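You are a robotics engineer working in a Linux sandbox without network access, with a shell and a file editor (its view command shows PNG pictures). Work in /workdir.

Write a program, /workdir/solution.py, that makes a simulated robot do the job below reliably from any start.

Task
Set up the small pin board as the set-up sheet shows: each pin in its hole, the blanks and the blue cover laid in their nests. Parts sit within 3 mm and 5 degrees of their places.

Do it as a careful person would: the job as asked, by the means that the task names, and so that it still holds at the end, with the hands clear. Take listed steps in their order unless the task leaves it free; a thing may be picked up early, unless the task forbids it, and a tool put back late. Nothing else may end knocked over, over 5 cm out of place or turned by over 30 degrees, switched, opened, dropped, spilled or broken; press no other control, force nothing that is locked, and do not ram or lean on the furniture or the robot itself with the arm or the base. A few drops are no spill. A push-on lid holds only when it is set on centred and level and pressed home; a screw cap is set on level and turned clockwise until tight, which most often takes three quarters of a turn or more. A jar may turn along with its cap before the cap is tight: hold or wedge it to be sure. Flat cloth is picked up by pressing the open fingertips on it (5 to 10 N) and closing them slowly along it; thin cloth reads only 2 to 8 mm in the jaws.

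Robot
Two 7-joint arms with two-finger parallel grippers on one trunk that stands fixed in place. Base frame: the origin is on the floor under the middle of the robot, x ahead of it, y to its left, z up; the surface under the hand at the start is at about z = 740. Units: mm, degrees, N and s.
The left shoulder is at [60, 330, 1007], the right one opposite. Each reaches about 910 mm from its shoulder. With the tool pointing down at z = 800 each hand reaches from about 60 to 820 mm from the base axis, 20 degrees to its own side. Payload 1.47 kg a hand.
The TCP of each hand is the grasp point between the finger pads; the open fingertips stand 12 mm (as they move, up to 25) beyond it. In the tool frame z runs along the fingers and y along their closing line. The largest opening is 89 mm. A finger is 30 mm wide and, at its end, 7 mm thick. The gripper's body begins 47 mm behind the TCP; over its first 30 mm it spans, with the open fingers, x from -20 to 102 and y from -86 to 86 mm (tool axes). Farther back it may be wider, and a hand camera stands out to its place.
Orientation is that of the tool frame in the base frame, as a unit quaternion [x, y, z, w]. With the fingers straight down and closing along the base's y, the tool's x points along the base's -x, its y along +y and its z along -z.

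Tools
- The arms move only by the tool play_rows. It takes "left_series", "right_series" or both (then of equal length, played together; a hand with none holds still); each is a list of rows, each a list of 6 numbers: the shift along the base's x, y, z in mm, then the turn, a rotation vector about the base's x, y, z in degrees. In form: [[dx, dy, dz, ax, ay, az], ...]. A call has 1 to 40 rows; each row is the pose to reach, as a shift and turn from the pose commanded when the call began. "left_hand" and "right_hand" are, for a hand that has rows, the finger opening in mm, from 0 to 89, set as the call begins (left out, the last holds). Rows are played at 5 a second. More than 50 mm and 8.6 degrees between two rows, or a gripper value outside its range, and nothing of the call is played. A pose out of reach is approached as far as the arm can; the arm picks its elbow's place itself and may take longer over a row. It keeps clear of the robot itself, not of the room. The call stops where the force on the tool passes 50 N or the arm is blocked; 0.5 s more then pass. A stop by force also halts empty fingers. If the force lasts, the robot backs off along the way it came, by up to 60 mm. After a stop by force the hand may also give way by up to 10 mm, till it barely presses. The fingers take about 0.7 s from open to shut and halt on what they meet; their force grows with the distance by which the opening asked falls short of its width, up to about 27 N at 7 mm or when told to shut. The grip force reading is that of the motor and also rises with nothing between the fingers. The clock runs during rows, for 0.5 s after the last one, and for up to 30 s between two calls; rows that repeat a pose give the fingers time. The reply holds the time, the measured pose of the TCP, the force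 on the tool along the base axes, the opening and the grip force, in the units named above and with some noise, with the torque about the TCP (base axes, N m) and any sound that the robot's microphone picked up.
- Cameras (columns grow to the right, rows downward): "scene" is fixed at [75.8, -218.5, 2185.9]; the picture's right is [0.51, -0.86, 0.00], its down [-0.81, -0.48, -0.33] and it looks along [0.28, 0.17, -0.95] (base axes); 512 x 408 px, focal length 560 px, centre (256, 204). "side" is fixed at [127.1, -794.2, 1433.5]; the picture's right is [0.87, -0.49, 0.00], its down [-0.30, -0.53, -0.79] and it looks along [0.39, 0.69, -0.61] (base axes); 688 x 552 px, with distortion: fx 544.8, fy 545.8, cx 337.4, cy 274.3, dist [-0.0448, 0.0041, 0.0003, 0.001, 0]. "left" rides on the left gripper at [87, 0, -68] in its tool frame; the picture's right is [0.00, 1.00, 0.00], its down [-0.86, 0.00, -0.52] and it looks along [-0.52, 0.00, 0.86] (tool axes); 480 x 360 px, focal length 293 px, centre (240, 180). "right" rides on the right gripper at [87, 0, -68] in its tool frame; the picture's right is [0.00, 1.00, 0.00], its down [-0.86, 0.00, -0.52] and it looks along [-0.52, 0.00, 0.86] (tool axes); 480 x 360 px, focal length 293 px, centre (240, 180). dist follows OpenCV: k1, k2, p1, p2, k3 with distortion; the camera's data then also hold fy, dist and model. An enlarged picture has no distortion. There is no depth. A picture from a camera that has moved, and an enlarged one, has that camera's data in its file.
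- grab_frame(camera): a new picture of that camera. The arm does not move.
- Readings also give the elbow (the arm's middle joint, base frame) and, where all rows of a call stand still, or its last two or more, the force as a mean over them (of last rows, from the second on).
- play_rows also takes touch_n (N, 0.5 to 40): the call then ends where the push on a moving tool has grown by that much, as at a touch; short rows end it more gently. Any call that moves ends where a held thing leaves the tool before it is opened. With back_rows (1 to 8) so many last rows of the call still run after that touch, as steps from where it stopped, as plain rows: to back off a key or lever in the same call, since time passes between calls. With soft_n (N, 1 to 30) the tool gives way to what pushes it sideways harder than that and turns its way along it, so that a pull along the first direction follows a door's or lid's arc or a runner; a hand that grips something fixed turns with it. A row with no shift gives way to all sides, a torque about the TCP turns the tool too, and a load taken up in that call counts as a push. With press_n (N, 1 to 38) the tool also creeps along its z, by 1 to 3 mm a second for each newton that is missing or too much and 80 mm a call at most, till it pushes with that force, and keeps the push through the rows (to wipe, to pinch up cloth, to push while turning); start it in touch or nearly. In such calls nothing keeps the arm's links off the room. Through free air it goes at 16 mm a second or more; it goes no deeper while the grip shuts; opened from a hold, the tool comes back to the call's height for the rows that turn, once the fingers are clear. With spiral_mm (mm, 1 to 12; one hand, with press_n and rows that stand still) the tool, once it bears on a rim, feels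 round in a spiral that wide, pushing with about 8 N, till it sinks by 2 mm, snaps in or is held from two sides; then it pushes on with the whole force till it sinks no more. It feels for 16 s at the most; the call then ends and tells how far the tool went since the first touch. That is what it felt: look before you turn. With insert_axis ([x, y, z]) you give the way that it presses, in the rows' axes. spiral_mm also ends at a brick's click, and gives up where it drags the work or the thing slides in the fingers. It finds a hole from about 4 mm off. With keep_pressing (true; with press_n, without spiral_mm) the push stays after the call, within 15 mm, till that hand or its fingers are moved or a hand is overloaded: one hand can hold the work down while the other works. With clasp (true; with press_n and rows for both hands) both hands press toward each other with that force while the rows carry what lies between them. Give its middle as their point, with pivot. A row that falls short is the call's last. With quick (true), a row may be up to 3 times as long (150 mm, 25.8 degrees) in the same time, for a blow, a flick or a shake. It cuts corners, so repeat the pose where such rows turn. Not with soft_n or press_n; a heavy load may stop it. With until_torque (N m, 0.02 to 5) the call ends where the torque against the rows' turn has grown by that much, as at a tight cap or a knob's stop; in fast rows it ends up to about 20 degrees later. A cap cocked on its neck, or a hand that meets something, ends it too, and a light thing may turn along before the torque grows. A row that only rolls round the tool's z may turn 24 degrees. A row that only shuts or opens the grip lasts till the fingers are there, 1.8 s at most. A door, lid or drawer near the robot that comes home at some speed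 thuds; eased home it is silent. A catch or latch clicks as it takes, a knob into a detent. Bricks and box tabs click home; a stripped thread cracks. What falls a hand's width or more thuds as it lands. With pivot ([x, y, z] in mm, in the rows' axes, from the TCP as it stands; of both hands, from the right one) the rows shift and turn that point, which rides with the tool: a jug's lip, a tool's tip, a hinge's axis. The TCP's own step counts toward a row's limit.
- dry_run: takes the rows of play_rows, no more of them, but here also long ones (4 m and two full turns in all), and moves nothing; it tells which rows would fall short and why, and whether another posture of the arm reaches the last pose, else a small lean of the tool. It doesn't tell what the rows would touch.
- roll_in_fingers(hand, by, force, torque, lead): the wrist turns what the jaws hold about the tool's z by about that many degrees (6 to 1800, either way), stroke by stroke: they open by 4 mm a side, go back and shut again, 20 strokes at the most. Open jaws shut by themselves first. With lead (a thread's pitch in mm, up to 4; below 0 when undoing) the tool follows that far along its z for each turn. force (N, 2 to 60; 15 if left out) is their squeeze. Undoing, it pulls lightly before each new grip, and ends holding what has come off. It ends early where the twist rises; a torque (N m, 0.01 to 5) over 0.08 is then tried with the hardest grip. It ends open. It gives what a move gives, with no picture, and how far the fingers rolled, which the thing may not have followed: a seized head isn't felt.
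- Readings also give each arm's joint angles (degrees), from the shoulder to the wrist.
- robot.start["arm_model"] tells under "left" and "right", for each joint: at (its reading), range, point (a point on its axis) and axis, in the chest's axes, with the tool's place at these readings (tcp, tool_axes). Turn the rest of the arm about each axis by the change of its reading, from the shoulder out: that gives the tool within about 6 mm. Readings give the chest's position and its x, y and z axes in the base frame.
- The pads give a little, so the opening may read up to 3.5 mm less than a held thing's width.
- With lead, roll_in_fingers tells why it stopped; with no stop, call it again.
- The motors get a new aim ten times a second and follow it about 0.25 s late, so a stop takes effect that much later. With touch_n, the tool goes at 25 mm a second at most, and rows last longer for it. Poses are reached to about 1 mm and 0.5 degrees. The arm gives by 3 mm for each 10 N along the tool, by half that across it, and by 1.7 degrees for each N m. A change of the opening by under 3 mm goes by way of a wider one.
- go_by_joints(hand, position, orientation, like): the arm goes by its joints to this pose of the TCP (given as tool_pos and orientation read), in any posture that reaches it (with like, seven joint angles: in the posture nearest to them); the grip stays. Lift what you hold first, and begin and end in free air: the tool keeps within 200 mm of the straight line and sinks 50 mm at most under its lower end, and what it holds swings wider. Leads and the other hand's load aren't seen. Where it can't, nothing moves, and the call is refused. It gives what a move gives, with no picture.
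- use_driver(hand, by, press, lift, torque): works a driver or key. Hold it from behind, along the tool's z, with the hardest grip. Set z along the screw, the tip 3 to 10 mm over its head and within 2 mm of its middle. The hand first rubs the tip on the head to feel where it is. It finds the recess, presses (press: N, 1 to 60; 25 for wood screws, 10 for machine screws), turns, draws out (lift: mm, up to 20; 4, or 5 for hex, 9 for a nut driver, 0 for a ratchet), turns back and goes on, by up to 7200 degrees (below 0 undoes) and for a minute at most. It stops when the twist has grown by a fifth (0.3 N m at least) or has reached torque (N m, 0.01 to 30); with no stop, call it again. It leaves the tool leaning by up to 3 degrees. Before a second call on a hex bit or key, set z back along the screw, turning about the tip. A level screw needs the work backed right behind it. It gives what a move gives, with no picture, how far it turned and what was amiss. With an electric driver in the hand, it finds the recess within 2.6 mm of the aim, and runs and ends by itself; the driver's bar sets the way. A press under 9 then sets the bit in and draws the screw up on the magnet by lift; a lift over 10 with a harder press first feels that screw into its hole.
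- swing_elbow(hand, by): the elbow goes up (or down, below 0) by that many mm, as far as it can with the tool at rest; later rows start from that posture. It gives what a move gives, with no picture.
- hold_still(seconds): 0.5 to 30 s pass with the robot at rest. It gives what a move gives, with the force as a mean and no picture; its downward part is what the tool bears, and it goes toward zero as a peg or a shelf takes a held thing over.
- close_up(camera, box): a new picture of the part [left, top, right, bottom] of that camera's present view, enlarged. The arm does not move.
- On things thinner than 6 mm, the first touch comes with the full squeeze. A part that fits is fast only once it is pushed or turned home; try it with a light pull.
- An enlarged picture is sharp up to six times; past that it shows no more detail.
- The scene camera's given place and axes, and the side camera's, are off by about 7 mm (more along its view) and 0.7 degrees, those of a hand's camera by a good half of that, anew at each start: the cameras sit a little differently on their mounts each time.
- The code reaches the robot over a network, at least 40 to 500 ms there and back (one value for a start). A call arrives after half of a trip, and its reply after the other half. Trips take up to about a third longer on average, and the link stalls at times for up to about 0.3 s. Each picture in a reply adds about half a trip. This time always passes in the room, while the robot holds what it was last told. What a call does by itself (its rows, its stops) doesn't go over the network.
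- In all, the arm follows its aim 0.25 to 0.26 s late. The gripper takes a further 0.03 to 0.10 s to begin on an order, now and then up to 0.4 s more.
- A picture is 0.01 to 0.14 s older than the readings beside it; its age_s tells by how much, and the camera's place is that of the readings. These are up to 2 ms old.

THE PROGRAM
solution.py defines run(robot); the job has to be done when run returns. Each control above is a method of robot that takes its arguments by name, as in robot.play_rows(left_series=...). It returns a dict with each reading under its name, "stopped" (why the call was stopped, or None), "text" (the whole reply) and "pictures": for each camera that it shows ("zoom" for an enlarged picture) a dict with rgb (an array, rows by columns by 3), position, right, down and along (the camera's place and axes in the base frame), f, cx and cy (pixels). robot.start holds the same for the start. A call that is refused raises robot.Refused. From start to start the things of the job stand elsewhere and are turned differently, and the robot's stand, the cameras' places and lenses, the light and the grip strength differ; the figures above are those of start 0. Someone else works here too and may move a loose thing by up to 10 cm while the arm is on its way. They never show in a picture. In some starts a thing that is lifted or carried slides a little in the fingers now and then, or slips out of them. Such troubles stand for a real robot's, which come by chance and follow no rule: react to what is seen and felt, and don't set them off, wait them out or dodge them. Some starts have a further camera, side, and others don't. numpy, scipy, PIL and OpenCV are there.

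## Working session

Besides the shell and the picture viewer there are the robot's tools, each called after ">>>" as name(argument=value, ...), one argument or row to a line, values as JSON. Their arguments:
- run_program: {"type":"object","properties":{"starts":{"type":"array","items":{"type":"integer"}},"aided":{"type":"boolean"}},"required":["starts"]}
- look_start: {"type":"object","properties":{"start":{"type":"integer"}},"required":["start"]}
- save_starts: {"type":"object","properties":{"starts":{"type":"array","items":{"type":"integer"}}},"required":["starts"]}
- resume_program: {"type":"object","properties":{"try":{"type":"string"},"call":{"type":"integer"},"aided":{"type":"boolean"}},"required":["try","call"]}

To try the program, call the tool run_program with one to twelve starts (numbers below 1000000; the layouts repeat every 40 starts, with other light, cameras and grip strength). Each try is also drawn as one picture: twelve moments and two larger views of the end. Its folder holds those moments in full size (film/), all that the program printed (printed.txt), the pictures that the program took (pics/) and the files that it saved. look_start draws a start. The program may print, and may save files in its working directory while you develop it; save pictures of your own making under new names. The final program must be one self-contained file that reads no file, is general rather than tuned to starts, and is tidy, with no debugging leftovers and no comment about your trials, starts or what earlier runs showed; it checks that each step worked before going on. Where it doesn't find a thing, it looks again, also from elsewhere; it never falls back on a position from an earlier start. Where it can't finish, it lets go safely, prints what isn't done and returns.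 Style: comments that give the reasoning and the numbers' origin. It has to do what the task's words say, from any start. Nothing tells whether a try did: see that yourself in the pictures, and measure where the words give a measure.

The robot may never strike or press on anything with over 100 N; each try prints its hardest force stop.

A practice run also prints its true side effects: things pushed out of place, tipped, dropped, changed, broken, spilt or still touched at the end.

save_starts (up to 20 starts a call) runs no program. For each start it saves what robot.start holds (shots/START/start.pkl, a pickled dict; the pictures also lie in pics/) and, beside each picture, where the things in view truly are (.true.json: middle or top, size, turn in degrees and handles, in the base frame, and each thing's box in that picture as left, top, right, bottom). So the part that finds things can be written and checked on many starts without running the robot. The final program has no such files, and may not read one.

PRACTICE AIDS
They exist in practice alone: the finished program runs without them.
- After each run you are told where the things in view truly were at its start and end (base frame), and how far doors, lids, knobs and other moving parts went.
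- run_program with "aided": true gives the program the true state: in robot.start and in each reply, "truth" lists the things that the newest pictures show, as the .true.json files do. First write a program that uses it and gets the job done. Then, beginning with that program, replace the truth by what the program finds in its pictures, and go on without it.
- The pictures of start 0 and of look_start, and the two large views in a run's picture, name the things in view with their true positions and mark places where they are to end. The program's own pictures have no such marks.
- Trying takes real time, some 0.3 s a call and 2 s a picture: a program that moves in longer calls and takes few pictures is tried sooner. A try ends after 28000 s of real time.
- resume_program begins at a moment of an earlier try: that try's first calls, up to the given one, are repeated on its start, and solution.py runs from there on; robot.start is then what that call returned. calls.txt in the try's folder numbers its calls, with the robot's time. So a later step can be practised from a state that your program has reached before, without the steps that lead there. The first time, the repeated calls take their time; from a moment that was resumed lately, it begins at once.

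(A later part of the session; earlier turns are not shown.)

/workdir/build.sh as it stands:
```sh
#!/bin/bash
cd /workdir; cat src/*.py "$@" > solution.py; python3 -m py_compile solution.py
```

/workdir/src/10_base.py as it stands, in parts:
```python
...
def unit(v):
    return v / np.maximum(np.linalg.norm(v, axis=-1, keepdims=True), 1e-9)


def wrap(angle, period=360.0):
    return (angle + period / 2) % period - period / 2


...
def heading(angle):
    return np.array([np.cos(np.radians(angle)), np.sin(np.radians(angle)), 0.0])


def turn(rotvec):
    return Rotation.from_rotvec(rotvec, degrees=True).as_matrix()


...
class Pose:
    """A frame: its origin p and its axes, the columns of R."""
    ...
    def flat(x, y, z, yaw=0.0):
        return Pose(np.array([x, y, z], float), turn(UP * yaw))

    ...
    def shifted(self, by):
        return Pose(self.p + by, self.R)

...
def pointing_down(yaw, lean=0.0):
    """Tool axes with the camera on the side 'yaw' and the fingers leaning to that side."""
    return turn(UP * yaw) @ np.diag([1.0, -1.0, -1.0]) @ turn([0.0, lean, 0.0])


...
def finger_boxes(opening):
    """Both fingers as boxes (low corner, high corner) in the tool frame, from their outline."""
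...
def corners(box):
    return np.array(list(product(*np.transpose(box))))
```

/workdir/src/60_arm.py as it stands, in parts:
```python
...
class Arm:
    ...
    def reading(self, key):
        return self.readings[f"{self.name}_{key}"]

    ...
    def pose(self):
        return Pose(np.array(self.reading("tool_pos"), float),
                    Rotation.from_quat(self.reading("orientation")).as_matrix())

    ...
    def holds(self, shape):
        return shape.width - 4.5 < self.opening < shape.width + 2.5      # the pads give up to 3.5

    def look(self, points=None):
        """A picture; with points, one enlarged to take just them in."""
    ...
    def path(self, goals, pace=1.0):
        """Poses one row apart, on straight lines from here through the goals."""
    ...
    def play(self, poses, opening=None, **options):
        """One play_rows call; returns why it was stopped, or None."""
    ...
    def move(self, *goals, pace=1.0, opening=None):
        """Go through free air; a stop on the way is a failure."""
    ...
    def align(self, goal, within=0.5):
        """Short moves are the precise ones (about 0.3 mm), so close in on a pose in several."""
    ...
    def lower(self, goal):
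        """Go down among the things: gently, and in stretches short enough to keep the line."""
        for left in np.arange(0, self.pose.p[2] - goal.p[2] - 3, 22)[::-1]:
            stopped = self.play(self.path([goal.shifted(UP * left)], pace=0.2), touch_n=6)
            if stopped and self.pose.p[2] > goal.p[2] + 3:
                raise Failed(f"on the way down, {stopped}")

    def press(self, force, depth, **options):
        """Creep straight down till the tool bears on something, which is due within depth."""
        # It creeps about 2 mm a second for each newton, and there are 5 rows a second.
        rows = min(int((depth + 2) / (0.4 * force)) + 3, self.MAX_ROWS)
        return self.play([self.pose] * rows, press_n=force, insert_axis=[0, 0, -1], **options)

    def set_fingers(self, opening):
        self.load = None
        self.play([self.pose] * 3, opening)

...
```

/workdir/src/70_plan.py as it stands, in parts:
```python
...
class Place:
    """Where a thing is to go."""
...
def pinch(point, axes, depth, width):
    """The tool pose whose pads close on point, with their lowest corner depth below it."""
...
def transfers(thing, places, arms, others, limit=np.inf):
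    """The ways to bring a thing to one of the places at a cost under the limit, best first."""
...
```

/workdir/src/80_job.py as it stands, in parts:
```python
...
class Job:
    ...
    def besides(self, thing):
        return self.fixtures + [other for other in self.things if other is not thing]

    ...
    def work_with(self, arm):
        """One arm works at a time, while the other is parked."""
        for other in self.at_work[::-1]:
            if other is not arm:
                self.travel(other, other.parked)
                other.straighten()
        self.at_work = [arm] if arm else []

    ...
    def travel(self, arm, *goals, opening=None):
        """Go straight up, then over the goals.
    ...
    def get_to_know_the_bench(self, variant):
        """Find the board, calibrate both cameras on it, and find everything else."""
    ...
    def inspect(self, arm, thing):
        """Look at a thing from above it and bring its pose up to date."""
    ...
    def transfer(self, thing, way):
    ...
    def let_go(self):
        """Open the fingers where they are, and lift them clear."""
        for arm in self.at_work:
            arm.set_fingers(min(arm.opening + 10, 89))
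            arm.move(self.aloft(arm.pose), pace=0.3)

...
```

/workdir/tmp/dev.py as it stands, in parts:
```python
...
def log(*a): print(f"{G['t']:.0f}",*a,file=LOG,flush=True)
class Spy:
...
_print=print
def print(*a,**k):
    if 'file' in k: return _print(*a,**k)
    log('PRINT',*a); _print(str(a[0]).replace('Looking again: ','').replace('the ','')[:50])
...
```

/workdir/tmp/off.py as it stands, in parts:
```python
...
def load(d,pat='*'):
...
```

```bash
cd /workdir && ls -t tmp | head -8; cat tmp/e8.py; cat tmp/ed.py tmp/S.sh tmp/L.sh tmp/V.py tmp/off.py; ls runs | tail -20; ls runs/015*
```

```text
a.png
t22.py
S.sh
e8.py
e7.py
t5.py
e6.py
e5.py
exec(open('/workdir/tmp/ed.py').read())
sub('40','''    hull = np.array([radius * heading(angle) + UP * z for radius, z in spigot + body + [(PIN_RADIUS, 0), (PIN_RADIUS, 14)]
                     for angle in range(0, 360, 30)])
''','''    rings = spigot + body + [(PIN_RADIUS, z) for z in range(-12, 24, 5)]
    hull = np.array([radius * heading(angle) + UP * z for radius, z in rings for angle in range(0, 360, 30) if radius])
''')
def sub(f,a,b):
    p='/workdir/src/'+[x for x in __import__('os').listdir('/workdir/src') if x.startswith(f)][0]; s=open(p).read()
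    assert s.count(a)==1,(f,s.count(a),a); open(p,'w').write(s.replace(a,b))
#!/bin/bash
# S.sh run start : setbacks and what the surveys changed
grep -v -e '   \. ' -e 'FAIL in' /workdir/runs/$1_start$2/log.txt | grep -e STOCK -e '^[0-9]*   [+-] ' -e PRINT -e SHOVE -e DRY | awk '/STOCK/{n++} n>1 || /m 0\.[45]/ || /STOCK|PRINT|SHOVE|DRY/' | sed -E 's/ +/ /g; s/Looking again: //; s/ real [0-9]+//' | cut -c1-${3:-120}
#!/bin/bash
# L.sh run start from to [all]
if [ -n "$5" ]; then awk -v a=$3 -v b=$4 '$1>=a && $1<=b' /workdir/runs/$1_start$2/log.txt | sed -E 's/ J \[[^]]*\] el [0-9]+//; s/ +/ /g' | cut -c1-170
else awk -v a=$3 -v b=$4 '$1>=a && $1<=b' /workdir/runs/$1_start$2/log.txt | grep -v -e '   \. ' -e 'FAIL in' | sed -E 's/ +/ /g'| cut -c1-170; fi
# V.py run start size cols n... : pictures with the fits made in them
exec(open('/workdir/tmp/off.py').read())
run,s,size,cols=sys.argv[1:5]; d=f'/workdir/runs/{run}_start{s}'; F=fits(d); ims=[]
for n in map(int,sys.argv[5:]):
    v=load(d,f'v{n:03d}')[f'v{n:03d}']; im=v.rgb.copy(); k=int(size)/480; im=cv2.resize(im,None,fx=k,fy=k,interpolation=cv2.INTER_CUBIC if k>1 else cv2.INTER_AREA)
    for m,kind,ts in F:
        if m==n and kind in('held','inspect'):
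            for p in v.project(seen_edges(v,ts[0].shape,ts[0].pose)[0]):
                q=((p+.5)*k-.5).round().astype(int)
                if 0<=q[0]<im.shape[1] and 0<=q[1]<im.shape[0]: im[q[1],q[0]]=(255,0,0)
    ims.append(label(im,n))
tile(ims,int(cols))
import glob,pickle,os,time,sys,numpy as np,cv2
for f in sorted(glob.glob('/workdir/src/*.py')): exec(compile(open(f).read(),f,'exec'))
np.set_printoptions(suppress=True,precision=2,linewidth=200)
class FakeArm: pass
def load(d,pat='*'):
    arms={}; V={}
    fs=sorted(glob.glob(d+'/'+pat+'.pkl'))
    for f in fs:
        p=pickle.load(open(f,'rb'))
        if not isinstance(p,dict) or 'arm' not in p: continue
        if 'png' in p: p['rgb']=cv2.imdecode(p['png'],1)
        a=arms.setdefault(p['arm'],FakeArm()); a.name=p['arm']; a.pose=Pose(p['p'],p['R']); a.opening=p['opening']; a.given_mount=Pose(*p['gm'])
        if not hasattr(a,'mount') or not np.allclose(p['m'][0],p['gm'][0]): a.mount=Pose(*p['m'])
        a.cast=p.get('cast',np.ones(3))
        v=View(p,a); v.truth=p.get('truth'); v.name=os.path.basename(f)[:-4]; V[v.name]=v
    return V
def ortho(v,c,z,half=(100,100),s=2,yaw=-90):
    u,w=np.meshgrid(np.arange(-half[0],half[0],1/s),np.arange(half[1],-half[1],-1/s))
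    return sample(v.rgb,v.project(Pose.flat(c[0],c[1],z,yaw).out(np.stack([u,w,0*u],-1))))
def best_view(V,c):
    return min((v for v in V if sample(v.clear,v.project(np.array(c)+corners([(-30,-30,0),(30,30,0)]))).min()>.9),key=lambda v:np.linalg.norm((v.camera.p-c)[:2])/(v.camera.p-c)[2],default=V[0])
def tile(ims,cols,out='/workdir/tmp/a.png'):
    ims=list(ims)
    while len(ims)%cols: ims.append(0*ims[0])
    cv2.imwrite(out,np.vstack([np.hstack(ims[i:i+cols]) for i in range(0,len(ims),cols)])[:,:,::-1])
def label(im,t):
    im=np.ascontiguousarray(im); cv2.putText(im,str(t),(3,14),0,.45,(255,255,0),1); return im
def draw(v,shape,pose,half=None,size=300,col=(255,0,0),floor=0):
    c=v.project(pose.p); r=(half or np.abs(shape.hull).max()+8)*v.pixels_per_mm(pose.p); s=size/2/r
    M=np.array([[s,0,size/2-s*c[0]],[0,s,size/2-s*c[1]]]); im=cv2.warpAffine(v.rgb,M,(size,size),flags=cv2.INTER_CUBIC)
    for p in v.project(seen_edges(v,shape,pose)[0]): 
        q=(M@np.r_[p,1]).round().astype(int)
        if (q>=0).all() and (q<size).all(): im[q[1],q[0]]=col; cv2.circle(im,tuple(q),1,col,-1) if size>400 else 0
    return im
def loadcal(s):
    V=load(f'/workdir/runs/008_start{s}'); S=[V[f'v{i:02d}'] for i in range(17)]
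    for v in S: v.arm.mount=v.arm.given_mount
    b=calibrate(S,find_board(S[4]) or find_board(S[2]))
    for a in {v.arm for v in S}: a.cast=colour_cast([v for v in S if v.arm is a],b)
    return V,S,b
DS=(0,4,9,17,23,24,26,36)
SH={x.name:x for x in (PIN,STRIP,NOTCHED,PIERCED,COVER,BOARD,BLOCK,RIB,SHEET)}
def fake_arms():
    out=[]
    for n,sd in (('left',1),('right',-1)):
        a=Arm.__new__(Arm); a.name=n; a.side=sd; a.shoulder=np.array([60,330.*sd,1007]); a.readings={n+'_tool_pos':[400,400*sd,1000],n+'_orientation':[1,0,0,0]}; out.append(a)
    return out
def fits(d):
    out=[]
    with open(d+'/fits.pk','rb') as f:
        while True:
            try: n,k,ts=pickle.load(f)
            except EOFError: return out
            out.append((n,k,[Thing(SH[a],Pose(p,R),m) for a,p,R,m in ts]))
def loadn(d,a,b):
    fs=[f'{d}/v{i:03d}.pkl' for i in range(a,b+1)]; last={}
    for f in sorted(glob.glob(d+'/v*.pkl'))[::-1]:
        p=pickle.load(open(f,'rb')); last.setdefault(p['arm'],p)
        if len(last)==2: break
    out=[]
    for f in fs:
        p=pickle.load(open(f,'rb')); p['rgb']=cv2.imdecode(p['png'],1); a=FakeArm(); a.name=p['arm']; a.pose=Pose(p['p'],p['R']); a.opening=p['opening']
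        a.mount=Pose(*last[a.name]['m']); a.cast=last[a.name]['cast']; v=View(p,a); v.truth=p['truth']; out.append(v)
    return out
def mosaic(views,z=762,x=(850,170),y=(560,-640),s=2.):
    xs,ys=np.meshgrid(np.arange(*x,-s),np.arange(*y,-s),indexing='ij'); P=np.stack([xs,ys,0*xs+z],-1)
    acc=np.zeros(P.shape,np.uint8); w=np.full(xs.shape,9.)
    for v in views:
        c=v.camera.p; r=np.hypot(xs-c[0],ys-c[1])/(c[2]-z); m=v.shows(P)&(r<w); acc[m]=sample(v.rgb,v.project(P))[m]; w[m]=r[m]
    return acc
CH={47:48,50:47,51:76,53:47,54:47,56:47,59:51,60:47}
013_start19
013_start20
013_start21
013_start23
013_start24
013_start26
013_start4
014_start15
014_start22
014_start25
014_start27
014_start28
014_start29
014_start30
014_start31
014_start32
014_start36
014_start37
014_start57
015_start29
calls.txt
film
film.png
pics
printed.txt
solution.py
```

```bash
cd /workdir && sed -n '1570,1700p' runs/015_start29/solution.py; cat runs/015_start29/printed.txt | cut -c1-200; tmp/L.sh 014 29 900 1400 | head -60
```

```text
a [475. -79. 761.] z 782.2 roll 0.0 pitch -0.3 op 54.2 Fz 2.3 T [0.04, 0.05, 0.03] -> z 786.0 roll 0.4 pitch -0.2 op 0.0 Fz 9.3 T [0.05, 0.03, -0.02]
b [492. -80. 761.] z 782.9 roll 0.3 pitch 0.2 op 66.5 Fz 2.7 T [-0.01, -0.12, -0.01] -> z 788.0 roll 0.2 pitch -0.4 op 0.2 Fz 0.3 T [0.01, -0.03, -0.02]
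c [488. -79. 761.] z 783.1 roll 0.4 pitch 0.2 op 59.3 Fz 7.0 T [-0.02, -0.24, 0.01] -> z 787.8 roll 0.3 pitch 0.3 op 0.1 Fz 6.8 T [-0.05, -0.04, 0.0]
d [492. -77. 761.] z 783.1 roll 0.9 pitch 0.2 op 58.9 Fz 7.4 T [0.01, -0.25, 0.0] -> z 786.1 roll 0.7 pitch -0.1 op 40.7 Fz 7.4 T [0.03, -0.08, 0.03]
e [489. -77. 761.] z 781.7 roll 0.6 pitch 0.0 op 61.0 Fz 15.0 T [-0.09, -0.05, 0.05] -> z 788.3 roll 0.9 pitch 0.1 op 30.1 Fz 1.6 T [-0.02, 0.04, 0.03]
f [488. -74. 761.] z 785.0 roll 0.2 pitch 0.0 op 58.1 Fz 0.5 T [0.02, 0.0, -0.01] -> z 786.5 roll 0.0 pitch 0.0 op 0.0 Fz 1.7 T [0.03, -0.02, 0.01]
g [460. -74. 761.] z 781.5 roll 0.0 pitch 0.0 op 57.8 Fz 2.3 T [0.01, 0.02, 0.01] -> z 786.1 roll 0.0 pitch 0.0 op 39.1 Fz -0.1 T [-0.03, -0.01, -0.01]
906 inspect v 100 strip blank [539.1 91.6 764. ] tilt 0 yaw -90 m 0.91 moved [-0.1 -0.3 0. ] err [ 0.1 -0.4 1. ] tilt 0/0
906 MOVE notched blank [ 583.3 -294.5 762. ] tilt 0 yaw -100 m 0.94 -> notched blank right cost 1.7 op 66 tilts 0 0 camz 0.0
911 inspect v 101 notched blank [ 583.3 -294.6 762. ] tilt 0 yaw -99 m 0.94 moved [-0. -0.2 0. ] err [0.3 0.4 1. ] tilt 0/0
928 held v 102 m 0.75 slid [ 0. -0.2 0.6] [ 0. 0.2 -0.4] err [-0.1 0.1 1. ] tilt 1/0
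934 held v 103 m 0.85 slid [-0.1 0.1 0.2] [ 0. -0.2 0.1] err [-0. -0.7 0.9] tilt 1/0
953 inspect v 104 notched blank [538.3 -92.7 762. ] tilt 0 yaw -91 m 0.88 moved [-0.8 -0.6 0. ] err [0.3 0.3 1. ] tilt 0/0
953 MOVE notched blank [ 425.5 -268.2 762. ] tilt 0 yaw -100 m 0.94 -> second notched blank right cost 3.0 op 66 tilts 0 0 camz 0.0
958 inspect v 105 notched blank [ 425.4 -268.9 762. ] tilt 0 yaw -100 m 0.95 moved [-0.1 -0.8 0. ] err [ 0.4 -0.9 1. ] tilt 0/0
974 held v 106 m 0.83 slid [-0.1 -0.1 0.5] [-0.3 -0. -0.1] err [0.1 0.1 0.6] tilt 0/1
980 held v 107 m 0.83 slid [-0.1 -0. 0.2] [-0.3 -0.1 0.1] err [-0.1 -0. 0.2] tilt 0/1
992 inspect v 108 notched blank [539. -92.3 764. ] tilt 0 yaw -91 m 0.87 moved [-0.1 -0.2 0. ] err [-0. 0.7 1. ] tilt 0/0
1000 MOVE pierced blank [575.4 317.8 762. ] tilt 0 yaw 84 m 0.88 -> pierced blank left cost 0.7 op 66 tilts 0 0 camz 0.0
1006 inspect v 109 pierced blank [575.3 317.6 762. ] tilt 0 yaw 84 m 0.90 moved [-0.1 -0.2 0. ] err [ 0.3 -0.4 1. ] tilt 0/0
1025 PRINT Looking again: the pierced blank slipped out of the fingers
1080 STOCK v 110 125 17 9 real 1482
1080 + pierced blank [475.6 -79. 762. ] tilt 0 yaw 89 m 0.85 err [ 0.6 -0. 1. ] tilt 0/0
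1080 MOVE pierced blank [475.6 -79. 762. ] tilt 0 yaw 89 m 0.85 -> pierced blank right cost 7.8 op 54 tilts 0 0 camz 0.0
1091 inspect v 126 pierced blank [475.2 -78.9 762. ] tilt 0 yaw 89 m 0.93 moved [-0.4 0.1 0. ] err [0.2 0.1 1. ] tilt 0/0
1104 PRINT Looking again: the fingers missed the pierced blank
1160 STOCK v 127 142 17 9 real 1582
1160 + pierced blank [471. -79. 762.] tilt 0 yaw 90 m 0.75 err [-0. 0. 1.] tilt 0/0
1160 MOVE pierced blank [471. -79. 762.] tilt 0 yaw 90 m 0.75 -> pierced blank left cost 4.8 op 59.0 tilts 0 0 camz 0.0
1172 inspect v 143 pierced blank [470.8 -79.4 762. ] tilt 0 yaw 90 m 0.90 moved [-0.2 -0.5 0. ] err [-0.2 -0.4 1. ] tilt 0/0
1185 PRINT Looking again: the fingers missed the pierced blank
1242 STOCK v 144 159 17 9 real 1662
1242 + pierced blank [474. -79.6 762. ] tilt 0 yaw 90 m 0.68 err [ 0. -0.6 1. ] tilt 0/0
1242 MOVE pierced blank [474. -79.6 762. ] tilt 0 yaw 90 m 0.68 -> pierced blank right cost 6.6 op 59.0 tilts 0 0 camz 0.0
1252 inspect v 160 pierced blank [473.8 -79.4 762. ] tilt 0 yaw 90 m 0.94 moved [-0.3 0.2 0. ] err [-0.2 -0.4 1. ] tilt 0/0
1264 PRINT Looking again: the fingers missed the pierced blank
1277 PRINT Not done: pierced blank, blue cover
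1277 END real 1689 cpu 121 pics 160 board 475.08 -0.07 760.0 -90.02
```

```bash
cd /workdir && tail -50 runs/015_start29/solution.py; cat tmp/chaos.py | head -80; grep -l "press_n': 2" runs/01[0-4]*/log.txt
```

```text
import numpy as np
from scipy.spatial.transform import Rotation as Ro
np.set_printoptions(suppress=True,precision=2)
def run(robot):
    S={'r':robot.start}
    def play(rows,op=None,**k):
        if op is not None: k['right_hand']=op
        S['r']=robot.play_rows(right_series=[list(map(float,r)) for r in rows],**k); return S['r']
    def blank():
        r=robot.grab_frame(camera='right'); return np.array([t for t in r['truth'] if 'pierced' in t['name']][0]['centre'],float)
    def goto(p,op=None,roll=0):
        for _ in range(2):
            R=Ro.from_quat(S['r']['right_orientation']).as_matrix(); z=R[:,2]; want=Ro.from_rotvec([0,roll,0],degrees=True).apply([0,0,-1])
            d=np.r_[np.subtract(p,S['r']['right_tool_pos']),np.degrees(np.cross(z,want))]; play([d/2,d,d],op)
    def st():
        r=S['r']; R=Ro.from_quat(r['right_orientation']).as_matrix()
        return f"z {r['right_tool_pos'][2]} roll {np.degrees(R[2,1]):.1f} pitch {np.degrees(R[2,0]):.1f} op {r['right_opening']} Fz {r['right_wrist_force'][2]} T {r['right_ft_torque']}"
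    Z=[[0]*6]
    for name,op,f,mode in [('a',54,2,'plain'),('b',66,2,'plain'),('c',58,7,'press'),('d',58,7,'steps'),('e',58,15,'press'),('f',58,2,'press'),('g',58,2,'steps')]:
        goto(np.r_[S['r']['right_tool_pos'][:2],795],70); b=blank(); goto([b[0],b[1],788],op)
        play(Z*13,press_n=f,insert_axis=[0,0,-1]); a=st()
        if mode=='plain': play(Z*3,0)
        if mode=='press': play(Z*5,0,press_n=f)
        if mode=='steps':
            for o in (52,46,40): play(Z*3,o,press_n=f)
        print(name,b,a,'->',st())
        play([[0,0,2,0,0,0]]*3,66)
# practice experiment: one stack, then things let fall on the board, then surveys (data for the search)
def run(robot):
    j=Job(Spy(robot)); rng=np.random.default_rng(int(abs(robot.start['left_tool_pos'][0])*10))
    try:
        j.get_to_know_the_bench(0)
        P=j.places; j.places=P[:3]+P[11:13]
        for _ in range(9):
            e,l=j.sort_out()
            if not e: break
            try: j.advance(e[0],l)
            except Failed as f: log('PRINT',f); j.let_go(); j.survey(1)
        pins=[t for t in j.sort_out()[1] if t.shape is PIN and t.pose.tilt<8]
        todo=pins[:4]+[t for t in j.things if t.shape in (NOTCHED,PIERCED)][:2]
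        for t in todo:
            w=transfers(t,[next(p for p in P[6:] if p.shape is t.shape)],j.arms,j.besides(t))
            if not w: continue
            w=w[0]; a=w.arm; j.work_with(a)
            try:
                j.pick_up(t,w); j.things.remove(t)
                xy=j.board.out([rng.uniform(-190,190) if t.shape is PIN else -a.side*rng.uniform(100,230),rng.uniform(-110,110),0])
                j.travel(a,Pose(np.r_[xy[:2],a.pose.p[2]],a.pose.R)); a.set_fingers(80)
            except Failed as f: log('PRINT',f); j.let_go()
        for v in (1,2):
            log('TOUR',G['n']+1)
            for a in sorted(j.arms,key=lambda a:a not in j.at_work): j.tour(a,v)
    except Exception: log(traceback.format_exc()); raise
runs/010_start3/log.txt
runs/010_start6/log.txt
runs/011_start51/log.txt
runs/011_start59/log.txt
runs/012_start10/log.txt
runs/012_start4/log.txt
runs/014_start29/log.txt
runs/014_start30/log.txt
runs/014_start36/log.txt
```

```bash
cd /workdir && for f in $(grep -l "press_n': 2" runs/01[0-4]*/log.txt); do echo $f; grep -A1 "press_n': 2" $f | sed -E 's/ J \[[^]]*\] el [0-9]+//; s/ +/ /g' | cut -c1-140; done
```

```text
runs/010_start3/log.txt
1007 . l 10 {'press_n': 2} [489.8 177.2 779.6] op 65.8 F [-0.6 0.6 2.8] 
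1009 . l 3 {'left_hand': 0.0} [489.5 176.7 785.3] op 15.3 F [-4.7 -0.2 14.4] 
--
1077 . r 10 {'press_n': 2} [488.6 90.9 779.9] op 65.7 F [ 2.4 -0.1 2.8] 
1078 . r 3 {'right_hand': 0.0} [488.1 91.7 783.4] op 47.5 F [0.2 0.1 8.4] 
--
1240 . l 10 {'press_n': 2} [489.2 -18.4 779.9] op 66.3 F [-0.6 0.8 2.2] 
1243 . l 3 {'left_hand': 0.0} [489.3 -19.5 785.1] op 15.5 F [-3.1 0.7 11.6] 
runs/010_start6/log.txt
1000 . r 10 {'press_n': 2} [ 589.5 -126.5 779.7] op 66.5 F [-0.8 0.3 3.7] 
1003 . r 3 {'right_hand': 0.0} [ 589.5 -125.2 785.2] op 15.6 F [-5. -0.3 12.1] 
runs/011_start51/log.txt
316 . r 13 {'press_n': 2} [533.7 41.8 779.8] op 66.2 F [ 0.1 -0.2 1.6] 
318 . r 3 {'right_hand': 0.0} [534.3 42.3 783.5] op 47.7 F [-2.2 -1.3 8.7] 
--
346 . r 13 {'press_n': 2} [536.2 42.4 779.4] op 65.8 F [-0.9 -0.4 2.7] 
348 . r 3 {'right_hand': 0.0} [536.3 43.3 783.3] op 47.6 F [-1.4 -0.3 7.1] 
--
377 . r 13 {'press_n': 2} [534.1 41. 779.8] op 66.0 F [-0.1 -0.5 2.5] 
379 . r 3 {'right_hand': 0.0} [536.4 41.8 783.7] op 47.4 F [0.6 0. 6.5] 
runs/011_start59/log.txt
318 . r 13 {'press_n': 2} [584. 41. 779.8] op 66.5 F [ 0.1 -0.4 2.8] 
320 . r 3 {'right_hand': 0.0} [583.9 42.1 783.2] op 47.4 F [-0.5 -1.2 8.4] 
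runs/012_start10/log.txt
1029 . l 20 {'press_n': 2} [641.6 203.6 777.5] op 48.0 F [-0.2 0.1 3.3] 
1029 FAIL in transfer the left arm fell short
--
1122 . l 20 {'press_n': 2} [641.7 204.2 778.1] op 47.9 F [ 0. -0.1 2.2] 
1122 FAIL in transfer the left arm fell short
--
1213 . l 20 {'press_n': 2} [642.9 202.8 777.5] op 48.1 F [0.4 0.5 1.7] 
1213 FAIL in transfer the left arm fell short
runs/012_start4/log.txt
1043 . l 20 {'press_n': 2} [592.3 161.6 777.4] op 48.1 F [ 0.1 -0.1 1.4] 
1043 FAIL in transfer the left arm fell short
--
1136 . l 20 {'press_n': 2} [592.6 161.1 777.3] op 48.1 F [-0.3 -0.4 3.2] 
1136 FAIL in transfer the left arm fell short
runs/014_start29/log.txt
1102 . r 13 {'press_n': 2} [476. -78.3 782.2] op 54.9 F [-0.3 -0.3 3.3] 
1104 . r 3 {'right_hand': 0.0} [476.8 -77.3 786.2] op 0.1 F [-0.5 0.5 9.3] 
--
1183 . l 13 {'press_n': 2} [471.2 -79.2 781.3] op 58.9 F [ 0.4 -1.9 2.3] 
1185 . l 3 {'left_hand': 0.0} [471.6 -80.7 786.2] op 0.1 F [-1.4 -0.2 10.6] 
--
1262 . r 13 {'press_n': 2} [474.4 -78.7 781.6] op 58.8 F [0.8 0.9 1.2] 
1264 . r 3 {'right_hand': 0.0} [474.9 -77.4 786. ] op 0.1 F [-2.3 -0.5 9.9] 
runs/014_start30/log.txt
180 . l 20 {'press_n': 2} [422.7 272.7 775.6] op 15.4 F [-0.3 0. 0.9] 
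180 FAIL in transfer the pin does not sit right in the fingers
runs/014_start36/log.txt
683 . r 20 {'press_n': 2} [370.2 182.2 810.5] op 15.8 F [-0.8 0.1 0.2] 
683 FAIL in transfer the pin in J7 did not go home
```

```bash
cd /workdir && cat > tmp/flush.py <<'EOF'
# practice experiment: ways to take a blank that lies flat on the board
def run(robot):
    j=Job(Spy(robot))
    j.get_to_know_the_bench(0)
    t=next(t for t in j.things if t.shape is PIERCED)
    place=Place('flat',PIERCED,j.board@Pose.flat(-40,16,2))
    w=transfers(t,[place],j.arms,j.besides(t))[0]; arm=w.arm; j.work_with(arm); j.transfer(t,w)
    spin=0 if abs(wrap(w.put.yaw-t.pose.yaw))<90 else 180
    log('READY')
    for lean,f,mode in [(0,2,'plain'),(0,8,'plain'),(0,8,'press'),(0,16,'press'),(10,3,'plain'),(20,3,'plain'),(30,3,'plain'),(45,3,'plain'),(-20,3,'plain'),(-35,3,'plain')]:
      for rep in range(2):
        try:
            def pk(): return pinch(t.pose.out([0,0,-1]),t.pose.R@pointing_down(spin,lean),1.0,48)
            j.travel(arm,pk().shifted(UP*60),opening=80); arm.look()
            c=[x for x in G['truth'] if 'pierced' in x['name']][0]['centre']; t.pose=Pose(np.array([c[0],c[1],762.]),t.pose.R)
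            j.inspect(arm,t); p=pk()
            j.travel(arm,p,opening=59); arm.lower(p.shifted(UP*3)); arm.align(p.shifted(UP*3),within=.7)
            arm.press(f,6)
            low=arm.pose.out(corners(finger_boxes(round(arm.opening))[0]))[:,2].min(); F=arm.reading('wrist_force')[2]; T=np.array(arm.reading('ft_torque'))
            if mode=='plain': arm.set_fingers(0)
            else: arm.play([arm.pose]*5,0,press_n=f)
            s=f"{lean} {f} {mode} low {low:.1f} F {F} T {T[:2]*100} -> op {arm.opening} F {arm.reading('wrist_force')[2]}"
            if arm.holds(PIERCED):
                at=arm.pose; arm.move(at.shifted(UP*30),pace=.4); arm.look(); x=[x for x in G['truth'] if 'pierced' in x['name']][0]
                s+=f" up op {arm.opening} z {x['centre'][2]} tilt {x['tilt']}"
                arm.lower(at.shifted(UP*3))
            _print(s); arm.play([arm.pose.shifted(UP*1)]*3,62)
        except Failed as e: _print(lean,f,mode,e); j.let_go()
EOF
./build.sh tmp/dev.py tmp/flush.py
```

```text
(no output)
```

>>> run_program(
  starts=[29],
  aided=true,
)

```text
start 29: the program ran to its end; ended at 366 s after 220 calls; force stops 1, the hardest at 50 N; side effects: none; picture: runs/016_start29/film.png
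truly, at the start (base frame, mm): nest pin middle [476.0, 451.0, 771.0], turned 146.0 degrees; nest pin middle [311.0, 121.0, 771.0], turned -171.0 degrees; nest pin middle [489.0, 241.0, 771.0], turned -121.0 degrees; nest pin middle [418.0, 516.0, 771.0], turned -143.0 degrees; nest pin middle [480.0, 491.0, 771.0], turned -13.0 degrees; nest pin middle [349.0, 469.0, 771.0], turned 90.0 degrees; nest pin middle [637.0, 104.0, 771.0], turned 141.0 degrees; nest pin middle [595.0, 225.0, 771.0], turned 3.0 degrees; nest pin middle [284.0, 410.0, 771.0], turned -111.0 degrees; nest pin middle [277.0, 356.0, 771.0], turned -178.0 degrees; nest pin middle [297.0, 167.0, 771.0], turned -62.0 degrees; strip blank middle [346.0, -255.0, 761.0], turned -99.0 degrees; strip blank middle [504.0, -282.0, 761.0], turned -99.0 degrees; notched blank middle [425.0, -268.0, 761.0], turned -99.0 degrees; notched blank middle [583.0, -295.0, 761.0], turned -99.0 degrees; pierced blank middle [575.0, 318.0, 761.0], turned -96.0 degrees
truly, at the end (base frame, mm): nest pin middle [476.0, 451.0, 771.0], turned 146.0 degrees; nest pin middle [311.0, 121.0, 771.0], turned -171.0 degrees; nest pin middle [489.0, 241.0, 771.0], turned -121.0 degrees; nest pin middle [418.0, 516.0, 771.0], turned -143.0 degrees; nest pin middle [480.0, 491.0, 771.0], turned -13.0 degrees; nest pin middle [349.0, 469.0, 771.0], turned 90.0 degrees; nest pin middle [624.0, 147.0, 748.0], turned 143.0 degrees; nest pin middle [595.0, 225.0, 771.0], turned 3.0 degrees; nest pin middle [284.0, 410.0, 771.0], turned -111.0 degrees; nest pin middle [277.0, 356.0, 771.0], turned -178.0 degrees; nest pin middle [297.0, 167.0, 771.0], turned -62.0 degrees; strip blank middle [346.0, -255.0, 761.0], turned -99.0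 degrees; strip blank middle [504.0, -282.0, 761.0], turned -99.0 degrees; notched blank middle [425.0, -268.0, 761.0], turned -99.0 degrees; notched blank middle [583.0, -295.0, 761.0], turned -99.0 degrees; pierced blank middle [627.0, 40.0, 741.0], turned -90.0 degrees
0 2 plain low 760.1 F 3.2 T [5. 3.] -> op 0.1 F 8.1
0 2 plain low 760.1 F 2.0 T [ 4. 12.] -> op 0.2 F 8.8
0 8 plain low 760.3 F 9.2 T [ 9. 15.] -> op 0.0 F 14.0
0 8 plain low 760.2 F 8.2 T [-1. 31.] -> op 0.1 F 0.0
0 8 press low 759.8 F 7.4 T [-2. 21.] -> op 0.0 F 8.7
0 8 press low 760.2 F 8.9 T [ 2. 33.] -> op 0.0 F 9.1
0 16 press low 760.2 F 16.3 T [ 8. 48.] -> op 0.1 F 13.8
0 16 press the pierced blank is not where it was
10 3 plain the pierced blank is not where it was
10 3 plain the pierced blank is not where it was
20 3 plain the pierced blank is not where it was
20 3 plain the pierced blank is not where it was
30 3 plain the pierced blank is not where it was
30 3 plain the pierced blank is not where it was
45 3 plain the pierced blank is not where it was
45 3 plain the pierced blank is not where it was
-20 3 plain the pierced blank is not where it was
-20 3 plain the pierced blank is not where it was
-35 3 plain the pierced blank is not where it was
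-35 3 plain the pierced blank is not where it was
```

```bash
cd /workdir && grep -n READY runs/016_start29/log.txt; grep -B2 -A14 READY runs/016_start29/log.txt | cut -c1-200; awk 'NR>60 && NR<110' runs/016_start29/calls.txt | cut -c1-100
```

```text
73:175 READY
175    . l 3 {'left_hand': 80.0} [491.   39.5 844.9] op 79.5 F [-0.2 -0.3  0.1] J [ 30.  18.   4. 115.  -1.  47. -55.] el 1268 
175  inspect v 26 pierced blank [490.4  39.4 762. ] tilt 0 yaw -91 m 0.94 moved [-0.8 -0.5  0. ] err [0.4 0.4 1. ] tilt 0/0
175 READY
177    . l 2 {'left_hand': 80.0} [491.3  38.2 843.8] op 79.5 F [ 0.4  0.3 -1.4] J [ 30.  18.   4. 115.  -2.  47. -56.] el 1269 
177  inspect v 28 pierced blank [490.5  39.1 762. ] tilt 0 yaw -91 m 0.95 moved [0.5 0.1 0. ] err [0.5 0.1 1. ] tilt 0/0
179    . l 2 {'left_hand': 59.0} [490.   39.1 845. ] op 58.6 F [-0.2 -0.7 -0.4] J [ 30.  18.   4. 115.  -2.  47. -56.] el 1267 
181    . l 2 {'touch_n': 6} [490.7  39.  829.8] op 58.6 F [ 0.6 -0.3 -0.2] J [ 30.  20.   4. 116.  -2.  45. -55.] el 1263 
182    . l 3 {'touch_n': 6} [490.7  39.  807. ] op 58.6 F [ 0.  -0.1  0.9] J [ 30.  22.   4. 116.  -2.  42. -55.] el 1258 
184    . l 3 {'touch_n': 6} [489.7  39.3 787.8] op 58.6 F [-0.2 -0.4  0.9] J [ 31.  24.   4. 117.  -3.  39. -54.] el 1252 
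185    . l 2 {} [490.2  39.3 786.5] op 58.6 F [-0.3  0.3  0.7] J [ 30.  24.   4. 117.  -2.  38. -55.] el 1250 
189    . l 13 {'press_n': 2} [490.7  38.9 781.3] op 58.6 F [-1.   0.   3.2] J [ 30.  25.   4. 117.  -2.  38. -55.] el 1252 
191    . l 3 {'left_hand': 0.0} [492.   37.6 786.1] op 0.1 F [-0.1  0.   8.1] J [ 30.  24.   4. 117.  -3.  38. -55.] el 1258 
193    . l 3 {'left_hand': 62.0} [490.4  39.  782.4] op 62.3 F [0.2 0.7 1.5] J [ 30.  25.   4. 117.  -3.  38. -55.] el 1248 
194    . l 5 {} [490.6  39.7 843. ] op 62.3 F [0.6 0.7 0.1] J [ 30.  18.   5. 116.  -2.  46. -56.] el 1270 
196    . l 2 {'left_hand': 80.0} [490.4  38.8 844.2] op 80.5 F [-0.7  0.4 -0.2] J [ 30.  18.   5. 115.  -2.  47. -55.] el 1266 
196  inspect v 30 pierced blank [524.9  40.  762. ] tilt 0 yaw -89 m 0.94 moved [-0.1 -0.   0. ] err [-0.1 -0.   1. ] tilt 0/0
198    . l 2 {'left_hand': 59.0} [525.7  41.7 844.1] op 59.1 F [-0.4  0.4 -0.1] J [ 28.  23.   4. 108.  -2.  48. -56.] el 1257 
61 149.1 s play_rows
62 151.2 s play_rows
63 157.3 s play_rows
64 158.3 s play_rows
65 160.0 s play_rows
66 161.7 s play_rows
67 162.0 s close_up
68 163.5 s play_rows
69 164.8 s play_rows
70 166.0 s play_rows
71 168.2 s play_rows
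72 170.3 s play_rows
73 172.1 s play_rows
74 173.4 s play_rows
75 175.0 s play_rows
76 175.4 s close_up
77 176.8 s play_rows
78 177.2 s grab_frame
79 177.7 s close_up
80 179.2 s play_rows
81 180.6 s play_rows
82 182.3 s play_rows
83 184.0 s play_rows
84 185.3 s play_rows
85 188.7 s play_rows
86 191.2 s play_rows
87 192.6 s play_rows
88 194.4 s play_rows
89 195.7 s play_rows
90 196.0 s grab_frame
91 196.5 s close_up
92 198.1 s play_rows
93 199.4 s play_rows
94 201.2 s play_rows
95 203.1 s play_rows
96 206.5 s play_rows
97 209.0 s play_rows
98 210.4 s play_rows
99 212.3 s play_rows
100 213.5 s play_rows
101 213.9 s grab_frame
102 214.4 s close_up
103 215.9 s play_rows
104 217.3 s play_rows
105 219.0 s play_rows
106 220.7 s play_rows
107 222.6 s play_rows
108 225.6 s play_rows
109 227.0 s play_rows
```

```bash
cd /workdir && cat > tmp/fl0.py <<'EOF'
np.set_printoptions(suppress=True,precision=2)
def mk(robot,name='left'):
    a=Arm.__new__(Arm); a.robot=robot; a.name=name; a.readings=dict(robot.start); a.side=1 if name=='left' else -1; a.shoulder=np.array([60,330.*a.side,1007]); a.load=None; return a
def blank(robot,n='pierced',cam='left'):
    r=robot.grab_frame(camera=cam); return [t for t in r['truth'] if n in t['name']][0]
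EOF
cat > tmp/fl1.py <<'EOF'
def run(robot):
    arm=mk(robot); yaw=arm.pose.yaw; print('yaw',yaw)
    b=blank(robot)['centre']
    for roll in (-1.5,-.7,0,.7,1.5,2.2,-2.2):
        p=Pose(np.array([b[0],b[1],785.]),pointing_down(yaw)@turn([roll,0,0]))
        arm.move(p.shifted(UP*5),opening=59,pace=.3); arm.align(p,.4)
        arm.press(8,6); R=arm.pose.R; T=np.array(arm.reading('ft_torque')); F=np.array(arm.reading('wrist_force'))
        print(roll,'z',arm.pose.p[2],'yz',round(np.degrees(R[2,1]),2),'xz',round(np.degrees(R[2,0]),2),F,T@R,'lever',round((T@R)[0]/F[2]*1000))
    v=robot.close_up(camera='left',box=[80,100,400,340])
EOF
./build.sh tmp/fl0.py tmp/fl1.py
```

```text
(no output)
```

>>> resume_program(
  try="016_start29",
  call=82,
  aided=true,
)

```text
start 29: the program ran to its end; ended at 252 s after 53 calls; force stops 0; side effects: none; picture: runs/017_start29/film.png
truly, at the start (base frame, mm): nest pin middle [476.0, 451.0, 771.0], turned 146.0 degrees; nest pin middle [311.0, 121.0, 771.0], turned -171.0 degrees; nest pin middle [489.0, 241.0, 771.0], turned -121.0 degrees; nest pin middle [418.0, 516.0, 771.0], turned -143.0 degrees; nest pin middle [480.0, 491.0, 771.0], turned -13.0 degrees; nest pin middle [349.0, 469.0, 771.0], turned 90.0 degrees; nest pin middle [637.0, 104.0, 771.0], turned 141.0 degrees; nest pin middle [595.0, 225.0, 771.0], turned 3.0 degrees; nest pin middle [284.0, 410.0, 771.0], turned -111.0 degrees; nest pin middle [277.0, 356.0, 771.0], turned -178.0 degrees; nest pin middle [297.0, 167.0, 771.0], turned -62.0 degrees; strip blank middle [346.0, -255.0, 761.0], turned -99.0 degrees; strip blank middle [504.0, -282.0, 761.0], turned -99.0 degrees; notched blank middle [425.0, -268.0, 761.0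], turned -99.0 degrees; notched blank middle [583.0, -295.0, 761.0], turned -99.0 degrees; pierced blank middle [575.0, 318.0, 761.0], turned -96.0 degrees
truly, at the end (base frame, mm): nest pin middle [476.0, 451.0, 771.0], turned 146.0 degrees; nest pin middle [311.0, 121.0, 771.0], turned -171.0 degrees; nest pin middle [489.0, 241.0, 771.0], turned -121.0 degrees; nest pin middle [418.0, 516.0, 771.0], turned -143.0 degrees; nest pin middle [480.0, 491.0, 771.0], turned -13.0 degrees; nest pin middle [349.0, 469.0, 771.0], turned 90.0 degrees; nest pin middle [637.0, 104.0, 771.0], turned 141.0 degrees; nest pin middle [595.0, 225.0, 771.0], turned 3.0 degrees; nest pin middle [284.0, 410.0, 771.0], turned -111.0 degrees; nest pin middle [277.0, 356.0, 771.0], turned -178.0 degrees; nest pin middle [297.0, 167.0, 771.0], turned -62.0 degrees; strip blank middle [346.0, -255.0, 761.0], turned -99.0 degrees; strip blank middle [504.0, -282.0, 761.0], turned -99.0 degrees; notched blank middle [425.0, -268.0, 761.0], turned -99.0 degrees; notched blank middle [583.0, -295.0, 761.0], turned -99.0 degrees; pierced blank middle [490.0, 39.0, 761.0], turned -91.0 degrees
yaw -90.64826142718378
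-1.5 z 781.0 yz 0.89 xz 0.09 [0.7 2.2 7.1] [ 0.08 -0.13 -0.01] lever 11
-0.7 z 780.7 yz 0.57 xz 0.08 [-1.5  0.7  8.5] [-0.02 -0.11 -0.04] lever -2
0 z 781.1 yz 0.08 xz -0.24 [-2.5  2.   8.2] [-0.13  0.09  0.02] lever -16
0.7 z 781.2 yz -0.57 xz 0.08 [-2.9  2.9  8.8] [-0.36 -0.13  0.01] lever -41
1.5 z 781.6 yz -1.13 xz -0.01 [-1.7  2.6  7.2] [-0.32 -0.05  0.04] lever -45
2.2 z 782.0 yz -1.7 xz 0.07 [-1.2  2.1  8.7] [-0.3  -0.02  0.04] lever -35
-2.2 z 780.9 yz 1.62 xz 0.17 [1.8 0.5 7.1] [ 0.28 -0.13 -0.03] lever 39
```

```bash
cd /workdir && cat > tmp/fl1.py <<'EOF'
def run(robot):
    arm=mk(robot)
    def lever():
        T=np.array(arm.reading('ft_torque')); return T@unit(np.cross(UP,arm.pose.R[:,1]))/max(arm.reading('wrist_force')[2],1)*1000
    for lean,f,mode,lev in VAR:
        b=blank(robot); c=b['centre']; yaw=wrap(b['turn']+90,180)-90
        if abs(c[0]-475)>75: print('gone',c); break
        p=pinch(np.array([c[0],c[1],761.]),pointing_down(yaw,lean),1.0,48)
        arm.move(arm.pose.shifted(UP*10),p.shifted(UP*12),opening=59,pace=.5); arm.align(p.shifted(UP*3),.7)
        arm.press(f,6); L=[round(lever())]
        for _ in range(4*lev):
            if abs(lever())<8: break
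            g=Pose(arm.pose.p,turn(unit(np.cross(UP,arm.pose.R[:,1]))*lever()/30)@arm.pose.R)
            arm.play([g]*4,press_n=f,insert_axis=[0,0,-1]); L.append(round(lever()))
        low=arm.pose.out(corners(finger_boxes(round(arm.opening))[0]))[:,2].min()
        if mode=='plain': arm.set_fingers(0)
        elif mode=='to41': arm.set_fingers(41)
        else: arm.play([arm.pose]*5,0,press_n=f,insert_axis=[0,0,-1])
        s=f"{lean} {f} {mode} x{c[0]} low {low:.1f} L {L} -> op {arm.opening} F {arm.reading('wrist_force')[2]}"
        if arm.holds(PIERCED):
            at=arm.pose; arm.move(at.shifted(UP*30),pace=.4); x=blank(robot)
            s+=f" up op {arm.opening} z {x['centre'][2]} tilt {x['tilt']}"
            arm.lower(at.shifted(UP*3))
        print(s); arm.play([arm.pose.shifted(UP*1)]*3,62)
VAR=[(0,8,'plain',1),(0,8,'press',1),(0,8,'to41',1),(20,8,'plain',1),(30,8,'plain',1),(45,8,'plain',1),(10,8,'plain',1),(-20,8,'plain',1),(30,3,'plain',0),(20,3,'plain',0),(45,3,'plain',0)]
EOF
./build.sh tmp/fl0.py tmp/fl1.py; python3 -c "
import json;print(json.load(open('/workdir/shots/0/pics/000_scene.true.json'))[-1] if isinstance(json.load(open('/workdir/shots/0/pics/000_scene.true.json')),list) else 0)" || ls shots/0 shots/0/pics
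```

```text
0
```

```bash
cd /workdir && python3 -c "
import pickle;print(pickle.load(open('runs/016_start29/v028.pkl','rb'))['truth'][-1])"
```

```text
{'name': 'pierced blank', 'centre': [490.0, 39.0, 761.0], 'size': [128.0, 48.0, 2.0], 'yaw': -91.0, 'tilt': 0, 'foot_top_z': [760.0, 762.0]}
```

```bash
cd /workdir && sed -i "s/b\['turn'\]/b['yaw']/" tmp/fl1.py && ./build.sh tmp/fl0.py tmp/fl1.py
```

```text
(no output)
```

>>> resume_program(
  try="016_start29",
  call=82,
  aided=true,
)

```text
start 29: the program ran to its end; ended at 351 s after 114 calls; force stops 0; side effects: none; picture: runs/018_start29/film.png
truly, at the start (base frame, mm): nest pin middle [476.0, 451.0, 771.0], turned 146.0 degrees; nest pin middle [311.0, 121.0, 771.0], turned -171.0 degrees; nest pin middle [489.0, 241.0, 771.0], turned -121.0 degrees; nest pin middle [418.0, 516.0, 771.0], turned -143.0 degrees; nest pin middle [480.0, 491.0, 771.0], turned -13.0 degrees; nest pin middle [349.0, 469.0, 771.0], turned 90.0 degrees; nest pin middle [637.0, 104.0, 771.0], turned 141.0 degrees; nest pin middle [595.0, 225.0, 771.0], turned 3.0 degrees; nest pin middle [284.0, 410.0, 771.0], turned -111.0 degrees; nest pin middle [277.0, 356.0, 771.0], turned -178.0 degrees; nest pin middle [297.0, 167.0, 771.0], turned -62.0 degrees; strip blank middle [346.0, -255.0, 761.0], turned -99.0 degrees; strip blank middle [504.0, -282.0, 761.0], turned -99.0 degrees; notched blank middle [425.0, -268.0, 761.0], turned -99.0 degrees; notched blank middle [583.0, -295.0, 761.0], turned -99.0 degrees; pierced blank middle [575.0, 318.0, 761.0], turned -96.0 degrees
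truly, at the end (base frame, mm): nest pin middle [476.0, 451.0, 771.0], turned 146.0 degrees; nest pin middle [311.0, 121.0, 771.0], turned -171.0 degrees; nest pin middle [418.0, 516.0, 771.0], turned -143.0 degrees; nest pin middle [480.0, 491.0, 771.0], turned -13.0 degrees; nest pin middle [349.0, 469.0, 771.0], turned 90.0 degrees; nest pin middle [637.0, 104.0, 771.0], turned 141.0 degrees; nest pin middle [595.0, 225.0, 771.0], turned 3.0 degrees; nest pin middle [284.0, 410.0, 771.0], turned -111.0 degrees; nest pin middle [297.0, 167.0, 771.0], turned -62.0 degrees; strip blank middle [346.0, -255.0, 761.0], turned -99.0 degrees; strip blank middle [504.0, -282.0, 761.0], turned -99.0 degrees; notched blank middle [425.0, -268.0, 761.0], turned -99.0 degrees; notched blank middle [583.0, -295.0, 761.0], turned -99.0 degrees; pierced blank middle [548.0, 39.0, 761.0], turned -91.0 degrees; small cover middle [494.0, 350.0, 749.0], turned -89.0 degrees; short blank rest middle [575.0, 318.0, 750.0], turned -96.0 degrees
0 8 plain x490.0 low 760.3 L [-13, -3] -> op 0.0 F 14.0
0 8 press x510.0 low 760.0 L [-18, 1] -> op 0.0 F 7.6
0 8 to41 x521.0 low 760.2 L [-25, -20, -1] -> op 41.3 F 4.0
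20 8 plain x528.0 low 760.3 L [-32, -3] -> op 48.1 F 11.0 up op 48.1 z 782.0 tilt 1
30 8 plain x532.0 low 760.2 L [-22, -8] -> op 48.0 F 8.8 up op 48.0 z 786.0 tilt 1
45 8 plain x536.0 low 759.8 L [-24, 2] -> op 48.2 F 10.6 up op 48.2 z 785.0 tilt 0
10 8 plain x539.0 low 760.0 L [-23, -2] -> op 47.9 F 10.5 up op 47.9 z 785.0 tilt 1
-20 8 plain x544.0 low 759.8 L [-12, -11, 7] -> op 47.8 F 10.4 up op 47.8 z 784.0 tilt 0
30 3 plain x546.0 low 759.9 L [-16] -> op 47.8 F 6.5 up op 47.8 z 788.0 tilt 0
20 3 plain x546.0 low 759.8 L [12] -> op 48.1 F 7.1 up op 48.1 z 787.0 tilt 0
45 3 plain x547.0 low 759.9 L [-9] -> op 48.2 F 5.2 up op 48.2 z 789.0 tilt 0
```

```bash
cd /workdir && python3 - <<'EOF'
s=open('tmp/fl1.py').read()
s=s.replace("for lean,f,mode,lev in VAR:","for lean,f,mode,lev,dx,roll in VAR:").replace("p=pinch(np.array([c[0],c[1],761.]),pointing_down(yaw,lean),1.0,48)","p=pinch(np.array([c[0],c[1],761.])+dx*heading(yaw),turn(heading(yaw)*roll)@pointing_down(yaw,lean),1.0,48)")
s=s[:s.index('VAR=[')]+"VAR=[(15,2,'plain',0,0,0),(-15,2,'plain',0,0,0),(15,2,'plain',0,0,.6),(-15,2,'plain',0,0,-1.6),(15,2,'plain',0,0,-1.6),(30,2,'plain',0,0,-1.6),(30,2,'plain',0,0,.6),(15,2,'plain',0,25,0),(30,2,'plain',0,-25,0),(15,2,'plain',0,-42,-1),(30,2,'plain',0,42,-1)]\n"
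s=s.replace('{lean} {f} {mode} x','{lean} {dx} {roll} x')
open('tmp/fl1.py','w').write(s)
EOF
./build.sh tmp/fl0.py tmp/fl1.py
```

```text
(no output)
```

>>> resume_program(
  try="016_start29",
  call=82,
  aided=true,
)

```text
start 29: the program crashed; ended at 195 s after 7 calls; force stops 0; side effects: none; picture: runs/019_start29/film.png
truly, at the start (base frame, mm): nest pin middle [476.0, 451.0, 771.0], turned 146.0 degrees; nest pin middle [311.0, 121.0, 771.0], turned -171.0 degrees; nest pin middle [489.0, 241.0, 771.0], turned -121.0 degrees; nest pin middle [418.0, 516.0, 771.0], turned -143.0 degrees; nest pin middle [480.0, 491.0, 771.0], turned -13.0 degrees; nest pin middle [349.0, 469.0, 771.0], turned 90.0 degrees; nest pin middle [637.0, 104.0, 771.0], turned 141.0 degrees; nest pin middle [595.0, 225.0, 771.0], turned 3.0 degrees; nest pin middle [284.0, 410.0, 771.0], turned -111.0 degrees; nest pin middle [277.0, 356.0, 771.0], turned -178.0 degrees; nest pin middle [297.0, 167.0, 771.0], turned -62.0 degrees; strip blank middle [346.0, -255.0, 761.0], turned -99.0 degrees; strip blank middle [504.0, -282.0, 761.0], turned -99.0 degrees; notched blank middle [425.0, -268.0, 761.0], turned -99.0 degrees; notched blank middle [583.0, -295.0, 761.0], turned -99.0 degrees; pierced blank middle [575.0, 318.0, 761.0], turned -96.0 degrees
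truly, at the end (base frame, mm): nest pin middle [476.0, 451.0, 771.0], turned 146.0 degrees; nest pin middle [311.0, 121.0, 771.0], turned -171.0 degrees; nest pin middle [489.0, 241.0, 771.0], turned -121.0 degrees; nest pin middle [418.0, 516.0, 771.0], turned -143.0 degrees; nest pin middle [480.0, 491.0, 771.0], turned -13.0 degrees; nest pin middle [349.0, 469.0, 771.0], turned 90.0 degrees; nest pin middle [637.0, 104.0, 771.0], turned 141.0 degrees; nest pin middle [595.0, 225.0, 771.0], turned 3.0 degrees; nest pin middle [284.0, 410.0, 771.0], turned -111.0 degrees; nest pin middle [277.0, 356.0, 771.0], turned -178.0 degrees; strip blank middle [346.0, -255.0, 761.0], turned -99.0 degrees; strip blank middle [504.0, -282.0, 761.0], turned -99.0 degrees; notched blank middle [425.0, -268.0, 761.0], turned -99.0 degrees; notched blank middle [583.0, -295.0, 761.0], turned -99.0 degrees; pierced blank middle [482.0, 40.0, 761.0], turned -90.0 degrees; small cover middle [494.0, 350.0, 749.0], turned -89.0 degrees
Traceback (most recent call last):
  File "solution.py", line 1597, in run
    at=arm.pose; arm.move(at.shifted(UP*30),pace=.4); x=blank(robot)
                 ~~~~~~~~^^^^^^^^^^^^^^^^^^^^^^^^^^^
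  File "solution.py", line 931, in move
    raise Failed(stopped)
<run_path>.Failed: stopped in row 3 (left hand): the held thing left the tool; the commanded pose is now the measured one
```

```bash
cd /workdir && python3 - <<'EOF'
s=open('tmp/fl1.py').read()
s=s.replace("arm.move(at.shifted(UP*30),pace=.4); x=blank(robot)","st=arm.play(arm.path([at.shifted(UP*30)],.4)); x=blank(robot); s+=' LOST'*bool(st)")
open('tmp/fl1.py','w').write(s)
EOF
./build.sh tmp/fl0.py tmp/fl1.py
```

```text
(no output)
```

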